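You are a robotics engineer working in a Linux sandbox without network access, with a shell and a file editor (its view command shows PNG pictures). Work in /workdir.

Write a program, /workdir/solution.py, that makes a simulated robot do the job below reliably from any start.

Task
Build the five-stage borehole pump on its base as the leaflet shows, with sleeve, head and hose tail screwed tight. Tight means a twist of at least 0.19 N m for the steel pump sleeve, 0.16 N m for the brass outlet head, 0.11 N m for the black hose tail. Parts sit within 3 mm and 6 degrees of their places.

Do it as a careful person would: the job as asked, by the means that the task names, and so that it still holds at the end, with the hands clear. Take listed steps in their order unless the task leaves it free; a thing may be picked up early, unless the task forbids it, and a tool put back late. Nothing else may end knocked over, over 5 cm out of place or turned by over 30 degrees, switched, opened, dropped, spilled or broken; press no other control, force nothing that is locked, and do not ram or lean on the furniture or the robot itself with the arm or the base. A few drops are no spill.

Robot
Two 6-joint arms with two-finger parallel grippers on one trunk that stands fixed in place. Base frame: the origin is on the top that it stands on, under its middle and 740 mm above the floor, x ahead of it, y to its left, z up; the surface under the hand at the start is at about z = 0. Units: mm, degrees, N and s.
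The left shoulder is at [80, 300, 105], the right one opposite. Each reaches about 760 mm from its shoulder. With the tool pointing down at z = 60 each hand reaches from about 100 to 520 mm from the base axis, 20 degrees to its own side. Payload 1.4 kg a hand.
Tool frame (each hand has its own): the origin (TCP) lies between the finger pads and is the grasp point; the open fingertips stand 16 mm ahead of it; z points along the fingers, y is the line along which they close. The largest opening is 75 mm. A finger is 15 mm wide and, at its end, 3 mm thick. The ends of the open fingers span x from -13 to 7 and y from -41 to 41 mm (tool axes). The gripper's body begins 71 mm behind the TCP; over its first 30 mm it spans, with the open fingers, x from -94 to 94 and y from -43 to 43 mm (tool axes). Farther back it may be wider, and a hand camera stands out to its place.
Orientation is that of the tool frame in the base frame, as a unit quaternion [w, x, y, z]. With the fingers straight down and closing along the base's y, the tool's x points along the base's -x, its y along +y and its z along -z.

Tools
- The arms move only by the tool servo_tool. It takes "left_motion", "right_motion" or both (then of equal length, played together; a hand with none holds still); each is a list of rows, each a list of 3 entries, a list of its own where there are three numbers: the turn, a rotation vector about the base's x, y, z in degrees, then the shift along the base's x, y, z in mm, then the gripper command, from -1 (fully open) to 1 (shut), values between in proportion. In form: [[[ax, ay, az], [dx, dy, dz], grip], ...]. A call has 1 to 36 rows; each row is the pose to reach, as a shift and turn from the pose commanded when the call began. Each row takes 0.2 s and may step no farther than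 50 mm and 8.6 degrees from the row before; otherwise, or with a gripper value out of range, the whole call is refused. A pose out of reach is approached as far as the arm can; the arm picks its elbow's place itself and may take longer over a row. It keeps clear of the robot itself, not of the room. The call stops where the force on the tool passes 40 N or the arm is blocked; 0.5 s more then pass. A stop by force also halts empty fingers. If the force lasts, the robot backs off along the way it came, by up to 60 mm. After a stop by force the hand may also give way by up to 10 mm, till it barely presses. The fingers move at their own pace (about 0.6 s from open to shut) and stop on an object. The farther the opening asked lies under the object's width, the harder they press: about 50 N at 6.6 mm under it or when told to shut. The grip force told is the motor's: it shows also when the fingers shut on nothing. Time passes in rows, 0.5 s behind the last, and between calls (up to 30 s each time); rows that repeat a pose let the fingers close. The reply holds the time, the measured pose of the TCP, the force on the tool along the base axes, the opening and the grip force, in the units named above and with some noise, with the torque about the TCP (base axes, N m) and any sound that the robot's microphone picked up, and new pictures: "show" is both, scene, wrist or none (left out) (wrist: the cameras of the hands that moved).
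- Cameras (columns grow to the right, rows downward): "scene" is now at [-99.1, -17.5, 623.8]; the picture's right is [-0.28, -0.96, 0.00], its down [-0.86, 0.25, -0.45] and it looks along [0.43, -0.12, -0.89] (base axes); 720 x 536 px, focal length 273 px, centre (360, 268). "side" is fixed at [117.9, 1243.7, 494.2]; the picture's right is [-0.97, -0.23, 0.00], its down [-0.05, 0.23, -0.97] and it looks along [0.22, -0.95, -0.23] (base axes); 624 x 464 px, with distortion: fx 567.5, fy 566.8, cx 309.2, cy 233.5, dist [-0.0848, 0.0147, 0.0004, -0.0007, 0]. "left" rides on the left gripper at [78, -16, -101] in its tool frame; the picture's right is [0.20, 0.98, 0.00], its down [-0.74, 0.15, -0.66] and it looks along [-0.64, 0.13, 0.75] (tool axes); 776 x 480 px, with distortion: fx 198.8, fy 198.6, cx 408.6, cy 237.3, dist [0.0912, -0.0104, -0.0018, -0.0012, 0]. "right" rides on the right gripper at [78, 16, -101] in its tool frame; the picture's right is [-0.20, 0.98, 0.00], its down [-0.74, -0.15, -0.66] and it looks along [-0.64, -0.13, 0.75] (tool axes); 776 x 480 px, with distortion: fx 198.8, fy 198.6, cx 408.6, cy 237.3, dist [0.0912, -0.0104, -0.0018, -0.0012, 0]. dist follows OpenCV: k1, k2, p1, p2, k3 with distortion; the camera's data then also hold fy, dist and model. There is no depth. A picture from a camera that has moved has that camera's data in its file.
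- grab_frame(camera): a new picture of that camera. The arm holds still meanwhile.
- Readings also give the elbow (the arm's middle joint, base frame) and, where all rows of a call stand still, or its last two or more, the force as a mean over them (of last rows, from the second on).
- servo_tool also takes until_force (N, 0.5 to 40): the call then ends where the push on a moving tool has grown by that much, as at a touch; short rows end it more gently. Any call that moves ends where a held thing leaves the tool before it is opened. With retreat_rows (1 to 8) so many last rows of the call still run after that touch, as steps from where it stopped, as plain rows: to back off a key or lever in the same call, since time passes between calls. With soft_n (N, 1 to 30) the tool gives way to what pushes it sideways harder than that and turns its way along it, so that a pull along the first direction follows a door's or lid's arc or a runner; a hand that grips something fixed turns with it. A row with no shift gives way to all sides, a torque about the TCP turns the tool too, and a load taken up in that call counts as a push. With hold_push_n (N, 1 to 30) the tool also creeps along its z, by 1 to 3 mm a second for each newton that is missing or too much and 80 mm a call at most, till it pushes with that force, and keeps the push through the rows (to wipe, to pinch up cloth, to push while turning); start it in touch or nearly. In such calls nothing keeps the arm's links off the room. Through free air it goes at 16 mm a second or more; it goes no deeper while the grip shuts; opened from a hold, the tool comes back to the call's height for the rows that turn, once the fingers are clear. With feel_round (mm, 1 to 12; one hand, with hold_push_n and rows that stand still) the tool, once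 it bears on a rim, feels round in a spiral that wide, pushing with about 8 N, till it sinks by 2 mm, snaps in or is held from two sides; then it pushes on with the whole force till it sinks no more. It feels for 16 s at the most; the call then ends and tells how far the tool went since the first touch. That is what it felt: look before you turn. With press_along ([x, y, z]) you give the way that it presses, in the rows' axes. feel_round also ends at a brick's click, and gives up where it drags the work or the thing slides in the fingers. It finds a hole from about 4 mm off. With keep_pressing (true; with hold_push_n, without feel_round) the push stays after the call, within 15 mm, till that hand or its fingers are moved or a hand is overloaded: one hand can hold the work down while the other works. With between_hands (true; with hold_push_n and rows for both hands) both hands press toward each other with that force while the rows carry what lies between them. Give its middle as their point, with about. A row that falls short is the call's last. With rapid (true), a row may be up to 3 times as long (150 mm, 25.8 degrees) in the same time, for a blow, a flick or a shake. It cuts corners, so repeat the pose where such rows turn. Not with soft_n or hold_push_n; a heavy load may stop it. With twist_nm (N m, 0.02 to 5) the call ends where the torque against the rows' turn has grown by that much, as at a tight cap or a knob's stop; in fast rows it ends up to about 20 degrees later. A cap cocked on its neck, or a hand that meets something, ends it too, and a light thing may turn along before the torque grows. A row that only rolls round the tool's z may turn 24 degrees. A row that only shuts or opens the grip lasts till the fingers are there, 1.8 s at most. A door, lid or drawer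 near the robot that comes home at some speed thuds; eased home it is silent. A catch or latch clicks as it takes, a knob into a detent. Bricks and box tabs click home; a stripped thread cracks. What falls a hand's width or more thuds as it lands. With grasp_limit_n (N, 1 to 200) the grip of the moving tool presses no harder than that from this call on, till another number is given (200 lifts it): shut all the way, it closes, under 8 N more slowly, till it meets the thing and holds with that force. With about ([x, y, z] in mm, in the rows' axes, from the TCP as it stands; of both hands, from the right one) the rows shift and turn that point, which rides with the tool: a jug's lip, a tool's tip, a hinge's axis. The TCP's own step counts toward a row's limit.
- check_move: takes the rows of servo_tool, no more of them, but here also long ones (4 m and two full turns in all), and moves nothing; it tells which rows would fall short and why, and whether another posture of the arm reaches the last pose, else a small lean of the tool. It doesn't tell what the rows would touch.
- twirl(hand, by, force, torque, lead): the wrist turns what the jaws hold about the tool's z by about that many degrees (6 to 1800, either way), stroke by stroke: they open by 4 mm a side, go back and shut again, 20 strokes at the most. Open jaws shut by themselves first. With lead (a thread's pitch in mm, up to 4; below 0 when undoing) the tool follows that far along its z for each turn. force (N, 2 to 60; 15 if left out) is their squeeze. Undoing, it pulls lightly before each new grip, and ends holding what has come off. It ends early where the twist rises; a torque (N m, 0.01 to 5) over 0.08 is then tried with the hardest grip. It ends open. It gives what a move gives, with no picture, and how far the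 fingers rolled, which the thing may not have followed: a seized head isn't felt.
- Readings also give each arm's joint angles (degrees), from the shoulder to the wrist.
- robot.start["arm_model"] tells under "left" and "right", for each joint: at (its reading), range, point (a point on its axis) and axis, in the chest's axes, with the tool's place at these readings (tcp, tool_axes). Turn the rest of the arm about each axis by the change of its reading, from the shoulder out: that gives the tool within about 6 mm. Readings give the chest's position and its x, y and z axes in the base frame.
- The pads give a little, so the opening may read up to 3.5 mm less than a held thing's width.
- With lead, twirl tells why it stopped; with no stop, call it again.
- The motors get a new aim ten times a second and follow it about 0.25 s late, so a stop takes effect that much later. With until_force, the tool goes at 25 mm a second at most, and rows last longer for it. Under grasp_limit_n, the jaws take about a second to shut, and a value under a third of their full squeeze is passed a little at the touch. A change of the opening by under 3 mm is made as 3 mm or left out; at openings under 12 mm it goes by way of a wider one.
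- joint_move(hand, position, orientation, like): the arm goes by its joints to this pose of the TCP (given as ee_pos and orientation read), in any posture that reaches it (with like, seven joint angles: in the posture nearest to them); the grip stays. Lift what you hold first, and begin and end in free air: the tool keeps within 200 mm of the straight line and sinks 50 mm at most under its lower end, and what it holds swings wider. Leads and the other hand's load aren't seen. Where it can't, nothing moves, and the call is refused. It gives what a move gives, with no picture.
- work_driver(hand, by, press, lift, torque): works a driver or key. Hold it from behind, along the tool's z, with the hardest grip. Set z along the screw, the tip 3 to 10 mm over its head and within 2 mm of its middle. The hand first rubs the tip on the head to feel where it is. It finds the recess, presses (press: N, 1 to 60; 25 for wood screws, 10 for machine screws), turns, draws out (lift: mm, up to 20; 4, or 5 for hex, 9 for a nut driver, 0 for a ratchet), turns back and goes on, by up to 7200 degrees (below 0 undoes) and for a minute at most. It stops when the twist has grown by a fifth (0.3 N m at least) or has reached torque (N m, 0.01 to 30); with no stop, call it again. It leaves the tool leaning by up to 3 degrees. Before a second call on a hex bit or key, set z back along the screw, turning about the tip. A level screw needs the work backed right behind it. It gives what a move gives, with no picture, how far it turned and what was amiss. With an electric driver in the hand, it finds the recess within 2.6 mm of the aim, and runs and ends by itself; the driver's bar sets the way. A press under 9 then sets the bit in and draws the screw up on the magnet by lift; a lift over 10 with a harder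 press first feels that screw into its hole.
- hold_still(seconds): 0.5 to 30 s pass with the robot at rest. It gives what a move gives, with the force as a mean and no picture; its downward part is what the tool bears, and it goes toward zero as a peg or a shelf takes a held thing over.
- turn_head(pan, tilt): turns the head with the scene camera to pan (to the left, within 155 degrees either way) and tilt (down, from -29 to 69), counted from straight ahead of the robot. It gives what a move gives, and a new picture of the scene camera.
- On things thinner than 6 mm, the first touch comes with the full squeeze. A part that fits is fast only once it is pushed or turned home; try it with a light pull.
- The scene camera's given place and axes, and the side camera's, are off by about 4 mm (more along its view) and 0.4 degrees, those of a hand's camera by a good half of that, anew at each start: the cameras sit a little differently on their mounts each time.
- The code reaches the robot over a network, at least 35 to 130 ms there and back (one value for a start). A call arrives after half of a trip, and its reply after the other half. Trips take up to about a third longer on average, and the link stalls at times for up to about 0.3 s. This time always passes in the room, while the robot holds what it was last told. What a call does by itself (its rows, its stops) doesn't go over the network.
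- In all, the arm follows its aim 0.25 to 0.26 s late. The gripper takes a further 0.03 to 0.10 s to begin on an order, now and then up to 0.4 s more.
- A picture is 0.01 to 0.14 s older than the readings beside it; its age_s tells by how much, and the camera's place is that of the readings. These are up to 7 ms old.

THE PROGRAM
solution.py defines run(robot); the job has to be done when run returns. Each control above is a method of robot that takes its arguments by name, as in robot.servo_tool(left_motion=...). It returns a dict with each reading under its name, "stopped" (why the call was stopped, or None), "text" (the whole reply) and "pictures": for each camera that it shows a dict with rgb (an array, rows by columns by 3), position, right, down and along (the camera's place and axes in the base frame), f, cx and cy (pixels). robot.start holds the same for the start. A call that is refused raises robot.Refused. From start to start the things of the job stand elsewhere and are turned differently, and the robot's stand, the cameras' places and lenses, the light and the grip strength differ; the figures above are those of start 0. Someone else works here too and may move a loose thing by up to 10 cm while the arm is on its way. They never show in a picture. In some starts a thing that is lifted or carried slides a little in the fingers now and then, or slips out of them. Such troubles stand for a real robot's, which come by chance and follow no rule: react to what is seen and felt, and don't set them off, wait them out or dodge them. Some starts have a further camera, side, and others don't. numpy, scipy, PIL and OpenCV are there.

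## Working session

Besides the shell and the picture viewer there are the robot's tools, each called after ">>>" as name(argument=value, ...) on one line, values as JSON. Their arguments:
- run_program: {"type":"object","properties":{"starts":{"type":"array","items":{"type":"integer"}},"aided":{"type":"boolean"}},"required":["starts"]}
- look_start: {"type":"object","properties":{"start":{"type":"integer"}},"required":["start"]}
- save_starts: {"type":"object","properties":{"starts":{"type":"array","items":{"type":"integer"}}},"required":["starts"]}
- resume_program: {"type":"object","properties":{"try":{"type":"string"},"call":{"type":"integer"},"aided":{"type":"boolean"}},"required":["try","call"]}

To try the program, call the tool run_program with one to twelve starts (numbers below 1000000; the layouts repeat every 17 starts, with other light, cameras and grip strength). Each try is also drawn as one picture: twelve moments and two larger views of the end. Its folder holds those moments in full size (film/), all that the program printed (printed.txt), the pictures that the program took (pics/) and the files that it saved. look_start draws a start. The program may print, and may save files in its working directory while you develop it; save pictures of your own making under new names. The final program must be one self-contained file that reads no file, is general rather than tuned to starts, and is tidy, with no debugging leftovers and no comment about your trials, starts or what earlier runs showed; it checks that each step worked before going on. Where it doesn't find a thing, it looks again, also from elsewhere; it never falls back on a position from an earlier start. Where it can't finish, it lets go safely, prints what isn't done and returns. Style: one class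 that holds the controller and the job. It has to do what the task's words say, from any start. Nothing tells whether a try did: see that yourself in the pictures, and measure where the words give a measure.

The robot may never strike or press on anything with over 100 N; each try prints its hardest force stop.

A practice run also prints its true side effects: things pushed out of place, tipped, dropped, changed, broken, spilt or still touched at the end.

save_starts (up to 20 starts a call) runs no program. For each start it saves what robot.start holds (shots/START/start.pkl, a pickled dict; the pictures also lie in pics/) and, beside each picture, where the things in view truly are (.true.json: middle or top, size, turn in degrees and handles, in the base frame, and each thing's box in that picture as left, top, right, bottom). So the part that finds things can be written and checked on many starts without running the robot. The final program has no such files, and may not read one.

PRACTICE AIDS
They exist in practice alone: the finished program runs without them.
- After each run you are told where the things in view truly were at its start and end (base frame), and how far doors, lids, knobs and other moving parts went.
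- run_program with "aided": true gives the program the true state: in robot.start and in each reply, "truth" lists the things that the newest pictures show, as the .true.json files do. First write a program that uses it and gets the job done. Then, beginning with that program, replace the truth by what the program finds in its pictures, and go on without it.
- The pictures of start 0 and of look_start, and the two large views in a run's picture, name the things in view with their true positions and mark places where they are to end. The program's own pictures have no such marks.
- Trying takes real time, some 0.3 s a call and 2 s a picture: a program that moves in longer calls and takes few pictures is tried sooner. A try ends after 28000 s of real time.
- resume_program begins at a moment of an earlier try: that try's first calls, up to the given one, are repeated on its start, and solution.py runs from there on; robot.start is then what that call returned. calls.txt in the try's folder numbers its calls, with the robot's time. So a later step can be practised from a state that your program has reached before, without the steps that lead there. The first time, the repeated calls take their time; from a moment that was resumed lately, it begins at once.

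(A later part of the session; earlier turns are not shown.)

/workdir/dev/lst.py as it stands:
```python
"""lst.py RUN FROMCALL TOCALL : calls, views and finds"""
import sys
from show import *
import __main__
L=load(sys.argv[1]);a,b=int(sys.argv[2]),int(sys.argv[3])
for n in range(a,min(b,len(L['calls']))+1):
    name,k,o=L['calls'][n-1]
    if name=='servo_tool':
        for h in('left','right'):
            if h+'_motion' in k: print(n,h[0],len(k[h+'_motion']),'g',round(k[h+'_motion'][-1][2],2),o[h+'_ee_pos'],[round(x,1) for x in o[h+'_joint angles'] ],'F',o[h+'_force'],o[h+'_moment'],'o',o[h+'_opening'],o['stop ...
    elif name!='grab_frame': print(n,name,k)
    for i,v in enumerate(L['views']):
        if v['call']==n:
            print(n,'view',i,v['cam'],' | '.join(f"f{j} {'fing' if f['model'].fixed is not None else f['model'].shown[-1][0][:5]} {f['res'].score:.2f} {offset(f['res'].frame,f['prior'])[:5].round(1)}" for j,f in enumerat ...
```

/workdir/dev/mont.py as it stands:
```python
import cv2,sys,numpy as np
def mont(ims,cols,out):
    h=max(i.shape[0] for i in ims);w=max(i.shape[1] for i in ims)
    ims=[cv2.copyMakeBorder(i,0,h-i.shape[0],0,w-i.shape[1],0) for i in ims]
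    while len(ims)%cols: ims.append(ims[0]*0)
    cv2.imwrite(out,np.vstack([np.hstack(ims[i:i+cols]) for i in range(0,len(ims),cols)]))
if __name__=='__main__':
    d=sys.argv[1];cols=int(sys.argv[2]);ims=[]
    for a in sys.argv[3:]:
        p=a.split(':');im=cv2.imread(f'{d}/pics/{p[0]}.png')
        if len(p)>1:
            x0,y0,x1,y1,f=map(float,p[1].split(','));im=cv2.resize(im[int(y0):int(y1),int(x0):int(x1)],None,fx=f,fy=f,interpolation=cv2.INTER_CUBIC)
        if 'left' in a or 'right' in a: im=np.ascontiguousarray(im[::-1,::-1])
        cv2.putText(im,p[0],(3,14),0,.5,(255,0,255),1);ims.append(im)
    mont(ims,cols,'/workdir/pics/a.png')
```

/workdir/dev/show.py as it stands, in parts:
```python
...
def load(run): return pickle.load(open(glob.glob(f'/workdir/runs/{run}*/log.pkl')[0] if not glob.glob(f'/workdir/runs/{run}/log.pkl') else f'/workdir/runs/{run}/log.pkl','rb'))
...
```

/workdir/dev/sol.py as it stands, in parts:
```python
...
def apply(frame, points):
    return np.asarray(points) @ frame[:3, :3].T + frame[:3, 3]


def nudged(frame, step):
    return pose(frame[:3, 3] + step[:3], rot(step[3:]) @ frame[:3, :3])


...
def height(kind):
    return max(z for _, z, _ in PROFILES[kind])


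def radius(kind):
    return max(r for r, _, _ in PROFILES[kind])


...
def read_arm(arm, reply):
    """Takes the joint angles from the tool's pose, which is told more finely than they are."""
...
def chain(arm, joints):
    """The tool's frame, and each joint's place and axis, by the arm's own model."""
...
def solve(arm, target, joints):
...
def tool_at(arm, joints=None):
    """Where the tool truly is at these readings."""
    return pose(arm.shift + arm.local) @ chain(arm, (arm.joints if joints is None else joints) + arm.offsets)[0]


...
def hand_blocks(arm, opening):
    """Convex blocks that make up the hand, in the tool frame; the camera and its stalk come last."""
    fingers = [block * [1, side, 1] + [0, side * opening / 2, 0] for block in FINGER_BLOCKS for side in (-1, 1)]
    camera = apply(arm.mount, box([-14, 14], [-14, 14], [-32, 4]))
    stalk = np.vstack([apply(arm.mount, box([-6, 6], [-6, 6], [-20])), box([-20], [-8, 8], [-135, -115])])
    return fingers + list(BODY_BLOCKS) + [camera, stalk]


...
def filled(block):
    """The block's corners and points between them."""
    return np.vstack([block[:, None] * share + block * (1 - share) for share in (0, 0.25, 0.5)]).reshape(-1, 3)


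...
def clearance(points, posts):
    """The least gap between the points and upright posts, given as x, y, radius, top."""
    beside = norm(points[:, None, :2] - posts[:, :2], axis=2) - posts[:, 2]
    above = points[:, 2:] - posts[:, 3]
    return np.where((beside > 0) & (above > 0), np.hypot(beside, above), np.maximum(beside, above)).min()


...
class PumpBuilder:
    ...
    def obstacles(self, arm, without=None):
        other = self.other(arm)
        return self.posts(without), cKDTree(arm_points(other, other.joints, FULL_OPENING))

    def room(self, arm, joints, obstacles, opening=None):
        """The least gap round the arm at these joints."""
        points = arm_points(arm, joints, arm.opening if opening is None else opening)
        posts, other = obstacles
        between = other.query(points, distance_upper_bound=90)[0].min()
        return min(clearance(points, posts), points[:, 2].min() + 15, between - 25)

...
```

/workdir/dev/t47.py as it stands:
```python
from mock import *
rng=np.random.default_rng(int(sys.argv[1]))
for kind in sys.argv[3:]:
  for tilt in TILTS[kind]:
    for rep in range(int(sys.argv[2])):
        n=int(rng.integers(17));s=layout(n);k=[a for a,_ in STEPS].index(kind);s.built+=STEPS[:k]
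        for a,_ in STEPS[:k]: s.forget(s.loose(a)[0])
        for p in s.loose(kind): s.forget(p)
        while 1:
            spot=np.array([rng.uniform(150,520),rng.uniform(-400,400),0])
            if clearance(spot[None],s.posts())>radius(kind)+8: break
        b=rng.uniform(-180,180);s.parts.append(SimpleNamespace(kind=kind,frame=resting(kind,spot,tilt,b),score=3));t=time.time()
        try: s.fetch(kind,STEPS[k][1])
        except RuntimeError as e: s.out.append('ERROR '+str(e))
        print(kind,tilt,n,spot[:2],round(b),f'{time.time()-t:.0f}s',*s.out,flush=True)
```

```bash
cd /workdir; cp -r dev/src dev/old/src_9; cat dev/brief.sh; sh dev/brief.sh 042 | cut -c1-190
```

```text
#!/bin/sh
# brief.sh RUNNO [starts]: only the unusual lines
r=$1; shift
for d in ${@:-$(ls -d /workdir/runs/${r}_start* | sed 's/.*start//')}; do echo "== $d"; grep -E "FAILED|TROUBLE|LOCATE|SURVEY|STOPPED|HEARD|SET DOWN|screwed|enter False|calls [2-9][0-9]|calls 1[0-9][0-9]|^sim|ROOM|INSPECT|draw_off|DOUBT|REVERSED|Not done|Error|Traceback" /workdir/runs/${r}_start$d/out.txt | grep -v "screwed.* 3\.0" | sed 's/ v[0-9]* f[0-9]*\]/]/' | cut -c1-150; done
== 391
sim 1904 real 4307 cpu 600
== 392
sim 2041 real 4691 cpu 681
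== 393
[789 1833s]   enter True calls 27 rim 218.0 r [ -0.4   0.4 212.4] tilt [ 0.5 -0.1] F [ 2.  -0.3  3.5] o 23.6
sim 2066 real 4509 cpu 643
== 394
sim 1930 real 4226 cpu 584
== 395
sim 1924 real 4266 cpu 583
== 396
[457 1146s]  SET DOWN sleeve [200.   0.  64.] t0 b0 s2.00
[588 1426s]   screwed sleeve right 2.994444444444444
sim 2011 real 4576 cpu 661
== 397
[71 188s]   LOCATE None None
[71 188s] PICK FAILED 74.7 
   STOPPED 201 stopped in row 11 (left hand): the held thing left the tool; the commanded pose is now the measured one
   HEARD 201 thud
[201 531s] TROUBLE a part slipped out of the fingers
[207 564s]   LOCATE impeller [519.  82.  14.] t1 b-136 s0.81 None
[272 727s]   LOCATE impeller [453.  50.   8.] t179 b-22 s0.86 None
[272 727s] PICK FAILED 74.6 
[276 748s]   LOCATE impeller [426. 178.   6.] t0 b-113 s0.81 None
[343 917s]   LOCATE impeller [453.  50.   7.] t178 b-16 s0.82 None
[354 942s]  SET DOWN impeller [420. 240.  21.] t90 b63 s2.00
[358 962s]   LOCATE impeller [425. 236.  19.] t88 b65 s0.69 None
[372 988s]  SET DOWN impeller [420. 360.   9.] t0 b0 s2.00
[376 1002s]   LOCATE impeller [416. 357.   6.] t1 b-98 s0.84 None
[643 1559s]   INSPECT [-0.3  0.1 -4.1  0.2  2. ] 3.0 
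[658 1601s]  SET DOWN head [ 430. -350.   19.] t0 b0 s2.00
[658 1601s] ===== 13 head  REVERSED
[719 1793s]   unscrewed r [-6.9  0.3 93.3] tilt [ 2.5 -0.9] F [ 1.9 -0.3 -2.4] o 59.5
[731 1832s]   draw_off True r [ -0.8  -0.2 195.1] tilt [ 0.5 -0.1] F [-1.4 -0.1 -4.9] o 59.5
[738 1858s]  SET DOWN sleeve [370. 120.  30.] t90 b-6 s2.00
[738 1858s] ===== 11 spider DOUBT 
[743 1873s]   INSPECT [ 0.7 -0.3  0.3 -0.5  0.3] 3.0 
[787 1986s]   LOWER FAILED 65.5 l [ 1.7 -0.3 74.6] tilt [-1.9  0. ] F [ 3.1 -0.2 -0.7] o 59.5
sim 2765 real 6210 cpu 767
== 415
   STOPPED 170 stopped in row 16 (left hand): the held thing left the tool; the commanded pose is now the measured one
[170 437s] TROUBLE a part slipped out of the fingers
[175 450s] ===== 3 impeller DOUBT 
[179 458s]   INSPECT [-0.1  0.   0.8 -0.8 -0.6] 3.0 
[213 570s]   LOCATE impeller [453. 177.   7.] t0 b172 s0.78 None
[282 751s]   LOCATE impeller [162. 182.  14.] t1 b-102 s0.81 None
[342 899s]   LOCATE impeller [362.  59.   8.] t1 b96 s0.84 None
sim 2076 real 4511 cpu 627
== 418
[443 1144s] TRAVEL FAILED pick
[443 1144s] PICK FAILED 74.9 
[479 1254s]   INSPECT [ 0.1  0.1 -1.2 -0.1  1.4] 3.0 
[628 1533s]   INSPECT [-0.6  0.1 -4.   0.3  1.5] 3.0 
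[644 1574s]  SET DOWN head [410. 400.  19.] t0 b0 s2.00
[644 1574s] ===== 13 head  REVERSED
[711 1774s]   unscrewed l [-5.9  3.3 91.5] tilt [ 2.4 -1. ] F [ 2.5  0.  -2.1] o 59.5
[726 1819s]   draw_off True l [ -2.1  -0.  192.8] tilt [ 0.7 -0.1] F [-0.7  1.  -4.6] o 59.5
[733 1850s]  SET DOWN sleeve [ 360. -100.   30.] t90 b19 s2.00
[733 1850s] ===== 11 spider DOUBT 
[738 1864s]   INSPECT [-0.4 -0.   0.2  0.1  0.4] 3.0 
[783 1986s]   INSPECT [-0.1  0.2 -1.1 -0.1  1.5] 3.0 
[887 2196s]   screwed sleeve left 2.994444444444444
sim 2762 real 5994 cpu 823
== 420
[343 889s] GLIDE FAILED pick
[350 904s] GLIDE FAILED pick
[350 904s] PICK FAILED 74.8 
[620 1477s]   INSPECT [-0.7  0.3 -4.1  0.1  1.4] 3.0 
[635 1517s]  SET DOWN head [ 410. -200.   19.] t0 b0 s2.00
[635 1517s] ===== 13 head  REVERSED
[699 1716s]   unscrewed r [-3.4  0.9 91.1] tilt [ 2.1 -0.5] F [ 3.2  0.6 -2.4] o 59.4
[719 1781s]   draw_off True r [ -0.    0.2 186.9] tilt [ 0.  -0.1] F [-2.3 -0.6 -4.8] o 59.4
[727 1808s]  SET DOWN sleeve [400. 170.  30.] t90 b-6 s2.00
[727 1808s] ===== 11 spider DOUBT 
[732 1822s]   INSPECT [ 0.1 -0.1  0.3 -0.5  0. ] 3.0 
[771 1924s]   INSPECT [ 0.   0.3 -0.4  0.2  1.2] 3.0 
sim 2743 real 5948 cpu 695
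== 423
[337 911s]  SET DOWN impeller [190.  40.   9.] t0 b0 s2.00
[383 1052s]  SET DOWN diffuser [190.  40.  10.] t0 b0 s2.00
[615 1580s]   INSPECT [-0.2 -0.2 -4.   0.4  0.9] 3.0 
[630 1619s]  SET DOWN head [280. -10.  19.] t0 b0 s2.00
[630 1619s] ===== 13 head  REVERSED
[694 1818s]   unscrewed r [-4.8  1.3 96.5] tilt [ 1.7 -0.9] F [ 2.5 -0.7 -2.3] o 59.5
[706 1856s]   draw_off True r [ -1.8  -0.8 190.5] tilt [0.6 0. ] F [-1.2 -0.7 -5.5] o 59.4
[713 1891s]  SET DOWN sleeve [350. 130.  30.] t90 b-4 s2.00
[713 1891s] ===== 11 spider DOUBT 
[716 1903s]   INSPECT [-0.5 -0.3  1.2 -1.6 -0. ] 3.0 
sim 2797 real 6064 cpu 889
== 424
   STOPPED 309 stopped in row 4 (right hand): the held thing left the tool; the commanded pose is now the measured one
[309 830s] TROUBLE a part slipped out of the fingers
[312 836s] ===== 9 impeller DOUBT 
[316 844s]   INSPECT None None 
[321 868s]   LOCATE impeller [283. -95.  10.] t1 b-166 s0.80 None
[588 1442s]   INSPECT [ 0.1 -0.5 -4.1 -0.2  1.4] 3.0 
[605 1480s]  SET DOWN head [ 420. -360.   19.] t0 b0 s2.00
[605 1480s] ===== 13 head  REVERSED
[665 1670s]   unscrewed r [-5.1 -0.5 93.8] tilt [ 2.  -0.4] F [ 3.2 -0.4 -2.5] o 59.4
   STOPPED 667 stopped in row 23 (right hand): the held thing left the tool; the commanded pose is now the measured one
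[667 1679s] TROUBLE a part slipped out of the fingers
[673 1693s] ===== 12 sleeve DOUBT 
[677 1700s]   INSPECT [-0.   0.3 -0.5  0.6  1.6] 3.0 
[817 1975s]   INSPECT [ 0.5  0.4 -4.1  0.2  0.8] 3.0 
[832 2013s]  SET DOWN head [340.  70.  19.] t0 b0 s2.00
[832 2013s] ===== 13 head  REVERSED
[893 2205s]   unscrewed r [-5.4 -0.3 94.7] tilt [ 2.1 -0.5] F [ 2.5  1.1 -1.7] o 59.7
[911 2264s]   draw_off True r [  0.3  -0.3 191.5] tilt [ 0.2 -0.1] F [-2.2 -0.2 -5. ] o 59.7
[918 2312s]  SET DOWN sleeve [ 290. -400.   30.] t90 b48 s2.00
[918 2312s] ===== 11 spider DOUBT 
[923 2326s]   INSPECT [ 0.3 -0.1  0.4  0.1  0.7] 3.0 
[928 2348s]   LOCATE sleeve [ 288. -404.   32.] t90 b49 s0.63 None
[1209 2894s]  HAND SURVEY right 1
   STOPPED 1212 stopped in row 3 (right hand): the force on the tool passed its limit at 42 N (the readings are from after the
[1212 2922s] TRAVEL FAILED pick
[1212 2922s] PICK FAILED 74.5 
[1217 2935s]  HAND SURVEY right 2
[1233 2984s]  SET DOWN valve [ 420. -360.   13.] t0 b0 s2.00
sim 3284 real 6712 cpu 823
```

```bash
cd /workdir/dev; grep -A22 "screwed head" ../runs/042_start424/out.txt | cut -c1-200; python3 lst.py 042_start424 1203 1234 | cut -c1-220
```

```text
[1205 2885s v243 f401]   screwed head right 3.044444444444444
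[1205 2885s v243 f401] ===== 14 valve  
[1209 2894s v245 f401]  HAND SURVEY right 1
[1210 2898s v245 f401]  pick r h5 c100 valve [ 439. -117.   13.] t0 b0 s1.70
   STOPPED 1212 stopped in row 3 (right hand): the force on the tool passed its limit at 42 N (the readings are from after the
[1212 2922s v245 f401] TRAVEL FAILED pick
[1212 2922s v245 f401] PICK FAILED 74.5 
[1217 2935s v247 f401]  HAND SURVEY right 2
[1218 2939s v247 f401]  pick r h5 c113 valve [ 438. -118.   13.] t0 b0 s0.93
[1233 2984s v250 f404]  SET DOWN valve [ 420. -360.   13.] t0 b0 s2.00
[1235 2987s v251 f404]  pick r h40 c18 valve [ 422. -356.   13.] t0 b0 s1.52
[1253 3016s v258 f415]   enter True calls 4 rim 218.0 r [ -0.2   0.1 206.5] tilt [-0.1 -0.1] F [0.9 0.6 0.2] o 10.3
[1258 3021s v260 f419]   inspect [-0.4 -0.3 -0.3  0.1 -0.1] 3.0 
[1258 3021s v260 f419] ===== 15 tail  
[1261 3029s v261 f419]  pick r h44 c20 tail [ 485. -267.   23.] t0 b0 s1.48
[1275 3052s v266 f426]    sight r [  0.5   0.4 242.8] tilt [0.5 0.2] F [0.9 0.1 1.3] o 23.5 
[1279 3056s v268 f430]    sight r [ -0.   -0.4 223.2] tilt [0.  0.2] F [ 1.1 -0.2  1.5] o 23.5 
[1282 3060s v270 f434]    sight r [ -0.2   0.1 212.4] tilt [ 0.3 -0. ] F [ 1.8 -0.1  1.2] o 23.5 
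[1282 3060s v270 f434]   enter True calls 6 rim 218.0 r [ -0.2   0.1 212.4] tilt [ 0.3 -0. ] F [ 1.8 -0.1  1.2] o 23.5
[1286 3064s v272 f438]   inspect [-0.4 -0.1  1.2 -0.2  0.6] 3.0 
[1286 3064s v272 f438] ===== 16 tighten  
[1297 3091s v273 f439]    stroke 100 tw 0.00 [  0.3  -2.3 211.5]
[1304 3106s v273 f439]    stroke 100 tw 0.00 [ -0.6  -0.7 211.8]
1203 r 3 g -1.0 [371.3, -123.2, 206.7] [17.8, 0.8, 0.0, 91.1, 60.6, 52.9, -50.1] F [-0.7, 0.5, -1.0] [-0.01, 0.0, 0.01] o 74.5 
1204 r 5 g -1.0 [371.4, -123.1, 206.8] [17.8, 0.8, 0.0, 91.1, 60.6, 52.9, -50.3] F [-0.7, 0.5, -1.5] [0.04, -0.03, -0.01] o 74.5 
1205 r 10 g -1.0 [354.0, -191.1, 222.3] [5.1, -1.9, 0.0, 89.0, 75.6, 47.7, -66.1] F [0.1, 0.3, -2.1] [-0.03, -0.03, -0.05] o 74.5 
1206 r 17 g -1.0 [264.6, -354.0, 357.3] [-13.5, -44.7, 0.0, 100.0, 54.9, 91.7, -0.1] F [-0.6, -0.1, 1.7] [-0.02, 0.04, 0.04] o 74.5 
1207 view 244 scene 
1208 r 16 g -1.0 [423.1, -258.7, 198.6] [5.0, 18.0, 0.0, 65.9, 82.2, 76.9, -41.9] F [-2.4, 0.0, -1.0] [-0.04, -0.01, 0.02] o 74.5 
1209 view 245 right 
1210 r 16 g -1.0 [263.3, -356.3, 357.2] [-14.8, -44.8, 0.0, 99.9, 55.1, 90.7, -0.3] F [-1.5, 0.5, 0.5] [0.01, 0.0, 0.03] o 74.5 
1211 r 18 g -1.0 [459.9, -158.6, 141.6] [22.9, 34.8, 0.0, 54.5, 79.5, 91.4, -28.4] F [6.3, -13.5, 29.5] [1.67, 2.19, 0.59] o 73.2 
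1212 r 5 g -1.0 [445.4, -107.1, 37.6] [28.1, 47.9, 0.0, 56.6, 74.8, 87.7, -24.3] F [2.6, 0.8, 0.2] [0.03, -0.03, 0.05] o 74.5 stopped in row 3 (right hand): the force on the tool passed its limit at 42 N (the readings ar
1213 r 29 g -1.0 [464.6, -156.6, 255.9] [22.3, 30.3, 0.0, 35.8, 86.6, 90.0, -28.5] F [-0.4, -0.2, -1.1] [-0.02, -0.04, 0.02] o 74.5 
1214 r 15 g -1.0 [258.1, -357.0, 363.6] [-16.3, -44.8, 0.0, 98.3, 56.4, 89.4, -1.0] F [-0.3, 0.6, 1.0] [0.0, 0.03, 0.01] o 74.5 
1215 view 246 scene 
1216 r 13 g -1.0 [317.5, -182.6, 202.9] [24.6, -11.0, 0.0, 98.1, 65.4, 89.8, -1.8] F [-0.6, 0.3, -0.2] [0.07, 0.01, -0.01] o 74.5 
1217 view 247 right 
1218 r 13 g -1.0 [261.4, -356.8, 359.2] [-15.3, -45.0, 0.0, 99.7, 55.2, 90.7, 0.0] F [-0.6, 0.8, 1.0] [0.03, 0.08, 0.03] o 74.5 
1219 r 19 g -1.0 [442.2, -118.6, 73.1] [22.8, 38.5, 0.0, 64.0, 74.4, 95.3, 52.0] F [-1.1, -1.0, 0.4] [0.03, -0.04, 0.03] o 74.5 
1220 view 248 right f402 valve 0.76 [ 3.2 -1.6 -0.7 -0.  -0.1]
1221 r 3 g -1.0 [445.8, -123.2, 70.0] [21.8, 39.0, 0.0, 63.9, 74.0, 94.6, 51.4] F [-1.8, -0.6, 0.5] [-0.03, 0.0, -0.01] o 74.5 
1222 view 249 right f403 valve 0.73 [ 0.6 -1.3  0.  -0.1 -0.1]
1223 r 5 g 0.15 [448.4, -123.1, 33.9] [21.9, 40.1, 0.0, 70.3, 66.4, 95.2, 51.2] F [-0.3, -0.3, 0.5] [0.01, -0.01, -0.02] o 32.1 
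1224 r 3 g 0.15 [448.5, -125.2, 27.1] [21.6, 40.1, 0.0, 71.9, 64.9, 95.0, 51.2] F [0.6, 0.8, 0.9] [-0.03, 0.01, 0.0] o 32.1 
1225 r 3 g 1.0 [448.1, -124.5, 27.3] [21.7, 40.1, 0.0, 71.9, 64.9, 95.1, 51.2] F [-0.7, 0.0, 0.0] [-0.05, 0.0, -0.01] o 10.5 
1226 r 4 g 1.0 [445.2, -125.5, 42.7] [21.7, 39.8, 0.0, 68.9, 69.0, 95.1, 51.2] F [0.2, 0.0, -2.2] [-0.02, -0.01, 0.0] o 10.5 
1227 r 4 g 1.0 [446.3, -125.1, 69.0] [21.7, 39.3, 0.0, 63.7, 74.3, 95.0, 51.2] F [-0.5, 0.4, -1.5] [0.02, -0.02, 0.01] o 10.5 
1228 r 20 g 1.0 [428.5, -362.1, 77.9] [-9.5, 28.4, 0.0, 79.1, 67.7, 90.3, 0.0] F [-0.3, -0.3, 0.2] [0.0, 0.03, -0.03] o 10.5 
1229 view 250 right f404 valve 0.88 [ 1.2 -0.1 -1.9  0.  -0.5]
1230 r 6 g 1.0 [429.6, -364.4, 38.3] [-9.4, 30.6, 0.0, 84.9, 60.4, 91.1, -0.1] F [0.0, 0.7, 0.1] [-0.01, 0.03, -0.03] o 10.3 
1231 r 6 g 1.0 [429.3, -363.5, 26.8] [-9.3, 31.6, 0.0, 86.1, 58.6, 90.9, -0.1] F [0.6, 0.1, 7.6] [0.04, 0.1, -0.01] o 10.3 
1232 r 3 g 0.05 [426.9, -363.0, 24.4] [-9.3, 31.5, 0.0, 86.8, 58.3, 91.0, -0.1] F [-1.3, 0.5, -0.7] [-0.01, -0.03, 0.0] o 35.4 
1233 r 8 g 0.05 [427.1, -363.6, 77.7] [-9.4, 29.6, 0.0, 77.4, 69.6, 90.9, -0.2] F [0.3, 1.2, -1.4] [0.01, -0.04, -0.06] o 35.4 
1234 r 13 g 0.05 [265.3, -354.0, 356.6] [-15.1, -44.7, 0.0, 100.1, 54.8, 89.6, 0.3] F [-0.6, 0.2, 0.9] [-0.02, -0.02, -0.02] o 35.4 
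```

View /workdir/runs/042_start424/film.png

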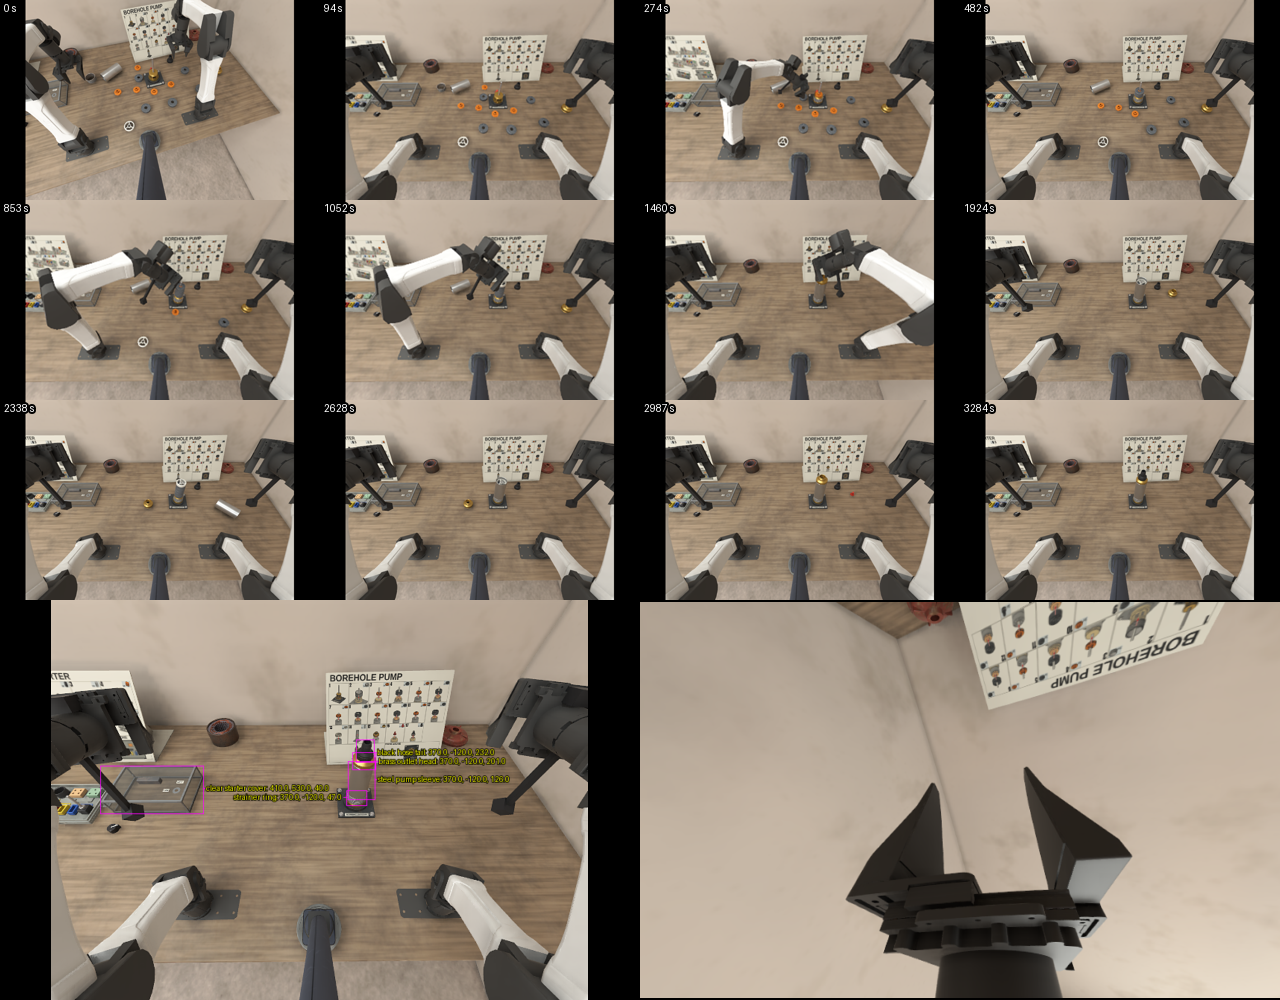

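```bash
cd /workdir/dev; cat t78.py | head -40; cat t43.py | head -12
```

```text
"""t78.py RUN STATECALL CALL VIEW: replay a route"""
import pickle,glob,sys,numpy as np
import sol
from show import *
run=sys.argv[1];L=load(run);call=int(sys.argv[3])
st,n=pickle.load(open(glob.glob(f'/workdir/runs/{run}/state_{sys.argv[2]}_*')[0],'rb'))
d=PumpBuilder.__new__(PumpBuilder);d.__dict__.update(st)
name,k,o=L['calls'][call-1];arm=d.arms['right_motion' in k]
read_arm(arm,o);goal=arm.joints.copy()
prev=[c for c in L['calls'][:call-1] if c[0]=='servo_tool'][-1][2]
for a in d.arms: read_arm(a,prev)
V=L['views'][int(sys.argv[4])];print(V.keys())
f=[f for f in L['finds'] if f['view']==int(sys.argv[4])][0];kind=sys.argv[5]
arm.held=SimpleNamespace(kind=kind,width=arm.opening,frame=squared(f['res'].frame@pose(-UP*GRIPS[kind][0])))
d.parts=[p for p in d.parts if p.kind!='sleeve']
ob=d.obstacles(arm);print(d.room(arm,arm.joints,ob),d.room(arm,goal,ob))
path=d.route(arm,goal);print(arm.joints,*path,sep='\n')
last=arm.joints
pump=np.array([(*d.base[:2,3],radius(k)+1,z+height(k)) for k,z in d.built[1:]])
for g in path:
    for j in np.linspace(last,g,int(abs(g-last).max()/4)+2)[1:]:
        print(j.round(),round(d.room(arm,j,ob)),round(clearance(arm_points(arm,j,arm.opening),pump)),(tool_at(arm,j)@arm.held.frame)[:3,3].round())
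    last=g
import pickle,sys,time
from sol import *
import sol
from mock import Mock
np.set_printoptions(precision=0,suppress=True,linewidth=200)
def st(f):
    s=Mock.__new__(Mock);s.__dict__.update(pickle.load(open(f,'rb'))[0]);s.out=[];return s
if __name__=='__main__':
    s=st('../runs/028_start115/state_543_1040.00.pkl')
    for p in s.parts: print(p.kind,middle(p.kind,p.frame),tilt_of(p.frame),bearing(p.frame[:3,2]),p.score)
    print(np.array(s.furniture)[:,:2].T)
    p=s.loose('impeller')[0]
```

```bash
cd /workdir/dev; cat > t86.py <<'EOF'
"""t86.py RUN STATECALL CALL: follow the commanded rows of a call and print the gap to the pump"""
import pickle,glob,sys,numpy as np
import sol
from show import *
run=sys.argv[1];L=load(run);call=int(sys.argv[3])
st,n=pickle.load(open(glob.glob(f'/workdir/runs/{run}/state_{sys.argv[2]}_*')[0],'rb'))
d=PumpBuilder.__new__(PumpBuilder);d.__dict__.update(st)
name,k,o=L['calls'][call-1];arm=d.arms['right_motion' in k]
prev=[c for c in L['calls'][:call-1] if c[0]=='servo_tool'][-1][2]
for a in d.arms: read_arm(a,prev)
start=arm.joints.copy();T0=chain(arm,start)[0];j=start
pump=np.array([(*d.base[:2,3],radius(k)+1,z+height(k)) for k,z in d.built[1:]])
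ob=d.obstacles(arm)
names=['f','f','f','f','body','motor','cam','stalk']
def gaps(j): return {n+str(i):round(clearance(apply(tool_at(arm,j),filled(b)),pump)) for i,(n,b) in enumerate(zip(names,hand_blocks(arm,75)))}
for r in k[arm.name+'_motion']:
    j=solve(arm,nudged(T0,np.r_[r[1],r[0]]),j)
    print(j.round(),tool_at(arm,j)[:3,3].round(),round(d.room(arm,j,ob)),gaps(j))
goal=j
read_arm(arm,o);print('measured',arm.joints.round(),tool_at(arm)[:3,3].round(),gaps(arm.joints))
EOF
OMP_NUM_THREADS=1 python3 t86.py 042_start424 1205 1211;  OMP_NUM_THREADS=1 python3 t86.py 042_start424 1205 1212; grep -n "^1211\|^1212" ../runs/042_start424/calls.txt | cut -c1-600
```

```text
[-13. -41.  97.  57.  90.  -2.] [ 265. -346.  355.] 124 {'f0': 285, 'f1': 218, 'f2': 294, 'f3': 225, 'body4': 238, 'motor5': 292, 'cam6': 257, 'stalk7': 276}
[-12. -38.  95.  59.  89.  -3.] [ 275. -341.  353.] 127 {'f0': 276, 'f1': 209, 'f2': 286, 'f3': 217, 'body4': 232, 'motor5': 286, 'cam6': 255, 'stalk7': 275}
[ -9. -32.  92.  60.  89.  -5.] [ 296. -334.  344.] 134 {'f0': 261, 'f1': 192, 'f2': 270, 'f3': 201, 'body4': 217, 'motor5': 271, 'cam6': 244, 'stalk7': 265}
[ -6. -26.  90.  61.  89.  -7.] [ 318. -325.  333.] 137 {'f0': 244, 'f1': 174, 'f2': 253, 'f3': 183, 'body4': 200, 'motor5': 255, 'cam6': 232, 'stalk7': 253}
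[ -3. -21.  87.  63.  89.  -8.] [ 339. -314.  320.] 144 {'f0': 226, 'f1': 155, 'f2': 235, 'f3': 164, 'body4': 181, 'motor5': 236, 'cam6': 218, 'stalk7': 240}
[ -0. -15.  84.  64.  89. -10.] [ 358. -302.  305.] 135 {'f0': 207, 'f1': 135, 'f2': 216, 'f3': 144, 'body4': 161, 'motor5': 216, 'cam6': 202, 'stalk7': 224}
[  2.  -9.  82.  65.  89. -11.] [ 377. -287.  288.] 115 {'f0': 188, 'f1': 114, 'f2': 196, 'f3': 122, 'body4': 140, 'motor5': 194, 'cam6': 186, 'stalk7': 206}
[  5.  -3.  79.  67.  89. -13.] [ 393. -271.  269.] 94 {'f0': 170, 'f1': 94, 'f2': 176, 'f3': 100, 'body4': 116, 'motor5': 171, 'cam6': 167, 'stalk7': 186}
[  8.   3.  76.  68.  88. -14.] [ 408. -253.  249.] 76 {'f0': 153, 'f1': 75, 'f2': 156, 'f3': 77, 'body4': 92, 'motor5': 147, 'cam6': 148, 'stalk7': 163}
[ 11.   9.  74.  69.  88. -16.] [ 420. -234.  227.] 57 {'f0': 137, 'f1': 57, 'f2': 138, 'f3': 55, 'body4': 67, 'motor5': 121, 'cam6': 128, 'stalk7': 139}
[ 14.  15.  71.  71.  88. -17.] [ 430. -214.  203.] 34 {'f0': 123, 'f1': 41, 'f2': 122, 'f3': 32, 'body4': 41, 'motor5': 95, 'cam6': 107, 'stalk7': 113}
[ 16.  20.  68.  72.  88. -19.] [ 437. -193.  178.] 11 {'f0': 110, 'f1': 28, 'f2': 108, 'f3': 10, 'body4': 15, 'motor5': 68, 'cam6': 85, 'stalk7': 87}
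[ 19.  26.  66.  73.  88. -20.] [ 441. -172.  152.] -9 {'f0': 98, 'f1': 17, 'f2': 95, 'f3': -4, 'body4': -9, 'motor5': 42, 'cam6': 62, 'stalk7': 60}
[ 22.  32.  63.  74.  88. -22.] [ 442. -151.  124.] -11 {'f0': 87, 'f1': 9, 'f2': 84, 'f3': -12, 'body4': -12, 'motor5': 22, 'cam6': 42, 'stalk7': 36}
[ 25.  38.  60.  76.  88. -23.] [ 439. -131.   95.] -8 {'f0': 76, 'f1': 5, 'f2': 75, 'f3': -8, 'body4': -3, 'motor5': 20, 'cam6': 24, 'stalk7': 20}
[ 27.  42.  58.  77.  88. -24.] [ 436. -117.   75.] 0 {'f0': 69, 'f1': 6, 'f2': 69, 'f3': 0, 'body4': 7, 'motor5': 24, 'cam6': 12, 'stalk7': 11}
[ 28.  44.  57.  77.  88. -25.] [ 434. -112.   66.] 4 {'f0': 66, 'f1': 7, 'f2': 66, 'f3': 3, 'body4': 11, 'motor5': 27, 'cam6': 7, 'stalk7': 8}
[ 28.  44.  57.  77.  88. -25.] [ 434. -112.   66.] 4 {'f0': 66, 'f1': 7, 'f2': 66, 'f3': 3, 'body4': 11, 'motor5': 27, 'cam6': 7, 'stalk7': 8}
measured [ 23.  35.  55.  80.  91. -28.] [ 454. -156.  143.] {'f0': 100, 'f1': 20, 'f2': 94, 'f3': -3, 'body4': -6, 'motor5': 35, 'cam6': 51, 'stalk7': 51}
[ 25.  38.  57.  77.  90. -26.] [ 450. -137.  104.] -4 {'f0': 88, 'f1': 13, 'f2': 84, 'f3': -5, 'body4': -4, 'motor5': 26, 'cam6': 31, 'stalk7': 28}
[ 26.  41.  59.  75.  89. -24.] [ 444. -124.   80.] -1 {'f0': 78, 'f1': 10, 'f2': 76, 'f3': -1, 'body4': 5, 'motor5': 24, 'cam6': 18, 'stalk7': 17}
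[ 27.  42.  60.  74.  88. -23.] [ 438. -116.   63.] 4 {'f0': 70, 'f1': 9, 'f2': 69, 'f3': 3, 'body4': 10, 'motor5': 25, 'cam6': 9, 'stalk7': 10}
[ 27.  43.  61.  73.  88. -23.] [ 436. -113.   56.] 5 {'f0': 67, 'f1': 9, 'f2': 67, 'f3': 5, 'body4': 12, 'motor5': 26, 'cam6': 5, 'stalk7': 7}
[ 27.  43.  61.  73.  88. -23.] [ 436. -113.   56.] 5 {'f0': 67, 'f1': 9, 'f2': 67, 'f3': 5, 'body4': 12, 'motor5': 26, 'cam6': 5, 'stalk7': 7}
measured [ 28.  48.  57.  75.  88. -24.] [ 440. -104.   39.] {'f0': 71, 'f1': 17, 'f2': 71, 'f3': 14, 'body4': 22, 'motor5': 37, 'cam6': 2, 'stalk7': 8}
1211:1211 2919.8 s servo_tool
1212:1212 2922.3 s servo_tool
```

```bash
cd /workdir/dev; grep -B3 -A8 "TRAVEL FAILED" ../runs/042_start418/out.txt | cut -c1-160; python3 lst.py 042_start418 439 452 | cut -c1-220; grep -B3 -A5 "PICK FAILED" ../runs/042_start420/out.txt | cut -c1-160; python3 lst.py 042_start420 338 360 | cut -c1-220; grep -c "TRAVEL FAILED" ../runs/0[34]*/out.txt | grep -v ":0"
```

```text
[438 1118s v169 f329]   inspect [-0.8 -0.6  0.1 -0.4  0.1] 3.0 
[438 1118s v169 f329] ===== 12 sleeve  
[441 1130s v170 f329]  pick l h80 c78 sleeve [578. 456.  30.] t90 b90 s1.53
[443 1144s v170 f329] TRAVEL FAILED pick
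[443 1144s v170 f329] PICK FAILED 74.9 
[445 1149s v171 f329]  pick l h90 c80 sleeve [578. 456.  30.] t90 b90 s1.52
[465 1208s v179 f341]   enter True calls 4 rim 177.3 l [  0.1   0.7 163.3] tilt [-0.1  0. ] F [-0.8  0.2 -1.5] o 59.5
[473 1221s v181 f354]   inspect None None 
[479 1254s v183 f358]   INSPECT [ 0.1  0.1 -1.2 -0.1  1.4] 3.0 
[479 1254s v183 f358] ===== 13 tighten  
[493 1285s v184 f359]    stroke 100 tw 0.00 [-0.3 -0.6 63. ]
[500 1299s v184 f359]    stroke 100 tw 0.00 [-0.3 -1.9 63.1]
439 r 13 g -1.0 [263.3, -356.0, 360.3] [-15.9, -44.8, 0.0, 99.6, 55.0, 89.3, -0.3] F [2.1, 0.7, -1.8] [-0.01, 0.0, 0.01] o 74.9 
440 l 12 g -1.0 [262.9, 358.9, 361.8] [-14.5, -44.9, 0.0, 99.6, 54.6, 92.2, 0.1] F [0.7, 0.0, -0.4] [-0.03, -0.05, 0.02] o 74.9 
441 view 170 scene 
442 l 18 g -1.0 [582.7, 432.0, 86.6] [-24.4, 51.9, 0.0, 45.2, 64.9, 70.2, 69.9] F [-2.4, -2.5, -0.5] [0.02, 0.01, -0.01] o 74.9 
443 l 8 g -1.0 [595.7, 442.3, 88.9] [-25.1, 56.9, 0.0, 36.1, 67.6, 68.7, 69.6] F [-1.6, -0.9, -0.2] [0.01, -0.02, 0.02] o 74.9 
444 l 19 g -1.0 [260.6, 354.6, 344.4] [-13.0, -46.4, 0.0, 102.8, 54.8, 93.0, 0.9] F [-0.2, 0.6, 0.8] [-0.02, 0.04, -0.03] o 74.9 
445 view 171 scene 
446 l 18 g -1.0 [577.8, 433.7, 79.2] [-21.8, 45.5, 0.0, 56.0, 57.7, 80.7, 73.0] F [-2.7, -1.5, -0.9] [0.02, 0.05, -0.01] o 74.9 
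447 view 172 left f330 sleev 0.64 [-1.6  9.8 -0.8  0.   0. ]
448 l 4 g -1.0 [588.0, 448.9, 89.4] [-22.4, 43.7, 0.0, 58.0, 52.8, 82.5, 76.1] F [2.3, 1.1, 1.7] [-0.01, 0.02, -0.04] o 74.9 
449 view 173 left f331 sleev 0.65 [-1.3  0.2 -0.1  0.3  0. ]
450 l 7 g -1.0 [583.7, 445.9, 34.8] [-22.4, 44.3, 0.0, 69.2, 41.9, 82.3, 75.6] F [0.5, -0.6, 0.4] [0.0, 0.06, 0.04] o 74.9 
451 l 4 g -1.0 [585.1, 447.0, 27.0] [-22.4, 44.9, 0.0, 70.1, 40.3, 82.3, 75.7] F [0.0, 0.3, 1.2] [-0.02, 0.02, -0.02] o 74.9 
452 l 3 g 1.0 [585.5, 446.8, 26.9] [-22.4, 44.9, 0.0, 70.1, 40.2, 82.4, 75.7] F [0.6, 0.5, -0.6] [0.02, 0.02, -0.02] o 59.5 
[340 870s v121 f176]  pick r h40 c31 impeller [ 78. 153.   9.] t0 b0 s1.60
[343 889s v122 f177] GLIDE FAILED pick
[350 904s v122 f177] GLIDE FAILED pick
[350 904s v122 f177] PICK FAILED 74.8 
[352 910s v123 f177]  pick r h40 c38 impeller [ 78. 153.   9.] t0 b0 s1.59
[378 967s v133 f194]   enter True calls 7 rim 177.3 r [ -0.8  -0.2 164.4] tilt [0.  0.2] F [ 1.3 -0.6  0.9] o 15.9
[384 974s v135 f198]   inspect [-1.1 -0.1  0.2  0.  -1.1] 3.0 
[384 974s v135 f198] ===== 10 diffuser  
[387 986s v136 f198]  pick r h42 c30 diffuser [ 253. -352.   10.] t0 b0 s1.63
338 r 11 g -1.0 [263.3, -353.6, 359.4] [-14.1, -45.0, 0.0, 99.8, 54.9, 90.8, 0.2] F [1.0, 1.3, -1.3] [0.0, -0.04, 0.0] o 74.8 
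339 l 15 g -1.0 [263.4, 353.6, 360.6] [-14.8, -45.0, 0.0, 99.7, 54.8, 90.1, 0.6] F [-0.4, -0.3, -0.6] [0.03, -0.02, -0.01] o 74.8 
340 view 121 scene 
341 r 27 g -1.0 [65.8, 161.5, 75.3] [83.0, 20.6, 0.0, 97.6, 28.4, 62.9, -40.7] F [-0.2, -0.2, 0.8] [-0.04, 0.01, -0.01] o 74.8 
342 view 122 right f177 impel 0.79 [-0.3  4.   6.8  0.2  0.5]
343 r 5 g 0.03 [65.6, 161.7, 75.3] [83.1, 20.6, 0.0, 97.5, 28.4, 62.9, -40.7] F [-0.4, -1.3, 0.7] [-0.02, 0.0, 0.04] o 36.8 
344 r 11 g 0.03 [65.2, 162.1, 74.2] [83.1, 20.7, 0.0, 97.6, 28.3, 62.7, -40.8] F [0.6, -1.6, 0.3] [-0.03, 0.0, -0.06] o 36.8 
345 r 11 g 0.03 [65.4, 166.6, 80.3] [83.1, 20.8, 0.0, 96.5, 28.3, 62.6, -40.8] F [0.4, -0.1, -0.5] [-0.03, -0.02, 0.0] o 36.8 
346 r 13 g 0.03 [65.2, 166.9, 80.8] [83.1, 20.8, 0.0, 96.5, 28.3, 62.6, -40.8] F [0.6, 0.9, 0.4] [-0.05, 0.0, -0.03] o 36.8 
347 r 13 g 0.03 [66.4, 168.1, 80.4] [83.0, 20.8, 0.0, 96.6, 27.8, 62.6, -40.8] F [-0.2, 0.4, 0.9] [-0.03, 0.0, -0.04] o 36.8 
348 r 4 g 1.0 [67.0, 172.4, 109.3] [83.0, 20.2, 0.0, 90.8, 33.7, 62.7, -41.0] F [0.5, -0.1, -1.0] [0.02, 0.0, 0.02] o 0.0 
349 r 3 g -1.0 [67.0, 177.7, 145.0] [83.1, 20.3, 0.0, 83.1, 40.6, 62.7, -41.1] F [0.2, -1.4, -1.9] [0.01, 0.0, -0.03] o 74.8 
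350 r 8 g -1.0 [62.9, 167.3, 112.6] [83.4, 20.2, 0.0, 89.5, 36.7, 62.7, -40.9] F [-0.2, 1.2, 1.2] [0.01, -0.04, 0.02] o 74.8 
351 r 26 g -1.0 [261.4, -354.5, 353.0] [-16.1, -45.8, 0.0, 101.3, 54.8, 88.6, -0.3] F [0.7, 0.3, 1.2] [-0.02, 0.02, 0.0] o 74.8 
352 view 123 scene 
353 r 26 g -1.0 [62.4, 155.2, 71.0] [84.6, 17.5, 0.0, 103.5, 21.7, 68.6, -29.9] F [0.2, -0.6, 0.6] [-0.05, -0.02, -0.02] o 74.8 
354 view 124 right f178 impel 0.75 [-0.3  3.7  6.5  0.1  0.3]
355 r 3 g -1.0 [64.5, 161.5, 79.0] [84.4, 18.1, 0.0, 100.8, 23.5, 68.5, -30.0] F [0.1, -2.3, -0.2] [0.04, 0.01, -0.02] o 74.8 
356 view 125 right f179 impel 0.82 [ 1.5 -0.2  0.8  0.1  0.4]
357 r 5 g 0.03 [65.1, 163.2, 48.8] [84.0, 20.4, 0.0, 105.1, 16.6, 67.6, -29.9] F [-0.3, 0.3, 0.4] [-0.03, 0.01, -0.03] o 36.8 
358 r 4 g 0.03 [63.6, 164.1, 41.4] [84.3, 21.3, 0.0, 105.8, 15.1, 67.7, -30.2] F [0.2, -0.6, 0.5] [-0.02, 0.03, 0.0] o 36.8 
359 r 2 g 0.03 [65.3, 164.0, 41.6] [84.1, 21.2, 0.0, 105.8, 15.2, 67.8, -30.2] F [0.0, 0.7, 0.3] [0.03, -0.01, 0.02] o 36.8 
360 r 2 g 0.03 [65.4, 164.0, 41.6] [84.1, 21.2, 0.0, 105.8, 15.2, 67.8, -30.2] F [0.9, 0.0, 1.0] [0.01, 0.01, 0.02] o 36.8 
../runs/037_start206/out.txt:1
../runs/037_start212/out.txt:1
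../runs/042_start418/out.txt:1
../runs/042_start424/out.txt:1
```

```bash
cd /workdir/dev; cat mock.py; grep -n "route(\|self.room(" src/*.py trail.py t47.py | cut -c1-170
```

```text
import pickle,json,sys,glob,time
from sol import *
from dbg import KIND
np.set_printoptions(precision=0,suppress=True,linewidth=200)
BY={4:-121,16:-121,6:-70,10:80,15:-221}
class Mock(PumpBuilder):
    def look(s,arm=None): return None
    def check_hold(s,*a): pass
    def sight(s,*a): pass
    def search(s,kind): s.park();s.bare=s.bare0.copy()
    def hover(s,way): return True
    def drive(s,paths,*a,**k):
        for arm,p in paths: arm.joints=p[-1]
        return True
    def travel(s,arm,goal): arm.joints=goal;return True
    def glide(s,arm,*t,**k):
        r=super().glide(arm,*t,**k)
        if not r: s.out.append('GLIDE!'+sys._getframe(1).f_code.co_name)
        return r
    def set_jaws(s,arm,o,**k): arm.opening=o or s.w-1.5
    def pick(s,way):
        s.w=way.width;h=np.degrees(np.arctan2(-way.grip[2,0]*way.end[2,2],-way.grip[2,2]*way.end[2,2]))
        s.out.append(f'{way.part.kind[:3]}:{way.arm.name[0]}{h:.0f}/{way.cost:.0f}');return super().pick(way)
    def set_down(s,arm,*a):
        t=time.process_time();super().set_down(arm,*a);p=s.parts[-1]
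        s.out.append(f'>{middle(p.kind,p.frame)[:2]}t{tilt_of(p.frame):.0f}({time.process_time()-t:.0f}s)')
def layout(n,seed=0):
    st=pickle.load(open(f'../shots/{n}/start.pkl','rb'));s=Mock(SimpleNamespace(start=st));s.out=[]
    T={}
    for f in glob.glob(f'../shots/{n}/pics/*.true.json'):
        for t in json.load(open(f))['things']: T[tuple(t['centre'])]=t
    s.base=pose((372,BY.get(n,-20),0));rng=np.random.default_rng(seed+n)
    for t in T.values():
        k=KIND.get(t['name'])
        if k: s.parts.append(SimpleNamespace(kind=k,frame=resting(k,t['centre'],*((90,t['yaw']%180) if k=='sleeve' and t['centre'][2]<40 else ())),score=2))
    s.robot.grab_frame=lambda camera: st;s.robot.Refused=KeyError
    F=np.array(find_furniture(PumpBuilder.look(s))[1]);F=F[(F[:,0]<640)&(F[:,0]>540)&(abs(F[:,1])<400)];x0=np.percentile(F[:,0],30)
    s.furniture=[(x+b,y,25,t) for b,t in((0,50),(15,260)) for x,y in [(x0,s.base[1,3]+d) for d in range(-210,220,14)]+[(805,y) for y in range(-730,730,16)]]
    if n<12: s.furniture=pickle.load(open(sorted(glob.glob(f'../runs/037_start{204+n}/state_*'),key=lambda f:int(f.split('_')[-2]))[1],'rb'))[0]['furniture']
    for a in s.arms: a.joints=PARKED.copy();a.offsets=rng.normal(size=6)*[.7,.7,.7,3,3,3]
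    bare=(BENCH[...,0]<545)|(abs(BENCH[...,1]+50)>220)
    bare=(BENCH[...,0]<x0-30)|(abs(BENCH[...,1]-s.base[1,3]-20)>220)
    s.bare0=s.bare=10*cv2.distanceTransform(np.pad(bare,1).astype(np.uint8),cv2.DIST_L2,5)[1:-1,1:-1]
    return s
def put(s,kind,seat):
    a=s.fetch(kind,seat);a.held=None;a.opening=75;s.built.append((kind,seat))
if __name__=='__main__':
  for n in map(int,sys.argv[2:]):
    s=layout(n,int(sys.argv[1]));t=time.time()
    try:
        for kind,seat in STEPS:
            if not s.loose(kind): s.out.append('-'+kind[:3]);s.built.append((kind,seat));continue
            if kind=='head':
                s.out.append('|FLIP');a=s.fetch(kind,seat);a.held=None
                part=SimpleNamespace(kind=kind,frame=s.base@pose(UP*178.5),score=3);s.take_off(part,seat);s.park()
                a,grip,sw=s.stroke_plan('sleeve',SHAFT_TOP+15-60.5);s.out.append(f'undo {a.name[0]}{sw}')
                a.joints=joints_for(a,s.over_base(a,75,sw)@grip);a.held=SimpleNamespace(kind='sleeve',width=58,frame=squared(inv(grip)));s.w=60
                s.unscrew=lambda k:a;s.turn_sleeve_over();s.built.append(STEPS[11]);put(s,*STEPS[12]);s.out.append('|')
            put(s,kind,seat)
            if kind in THREADS: a,g,sw=s.stroke_plan(kind);s.out.append(f'S{a.name[0]}{sw}')
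    except RuntimeError as e: s.out.append('ERROR '+str(e))
    print(n,round(time.time()-t),*[o for o in s.out if not(o[:3] in('imp','dif','str','spi') and int(o.split('/')[1])<35)],flush=True)
src/d_job.py:235:    def route(self, arm, goal):
src/d_job.py:238:        ends = [(end, self.room(arm, end, obstacles) - 1) for end in (start, goal)]
src/d_job.py:248:                lack += max(enough - self.room(arm, joints, obstacles), 0) ** 4
src/d_job.py:259:        return any(self.drive([(arm, self.route(arm, goal))]) for _ in range(2))
src/d_job.py:300:            if joints is not None and self.room(arm, joints, obstacles) > enough:
src/d_job.py:465:                room = min(self.room(arm, joints, obstacles, opening) for joints in (low, high))
src/d_job.py:597:                    if low is None or self.room(arm, low, obstacles, FULL_OPENING) < 12:
src/e_job.py:56:            if joints is not None and self.room(watcher, joints, obstacles) > 28:
```

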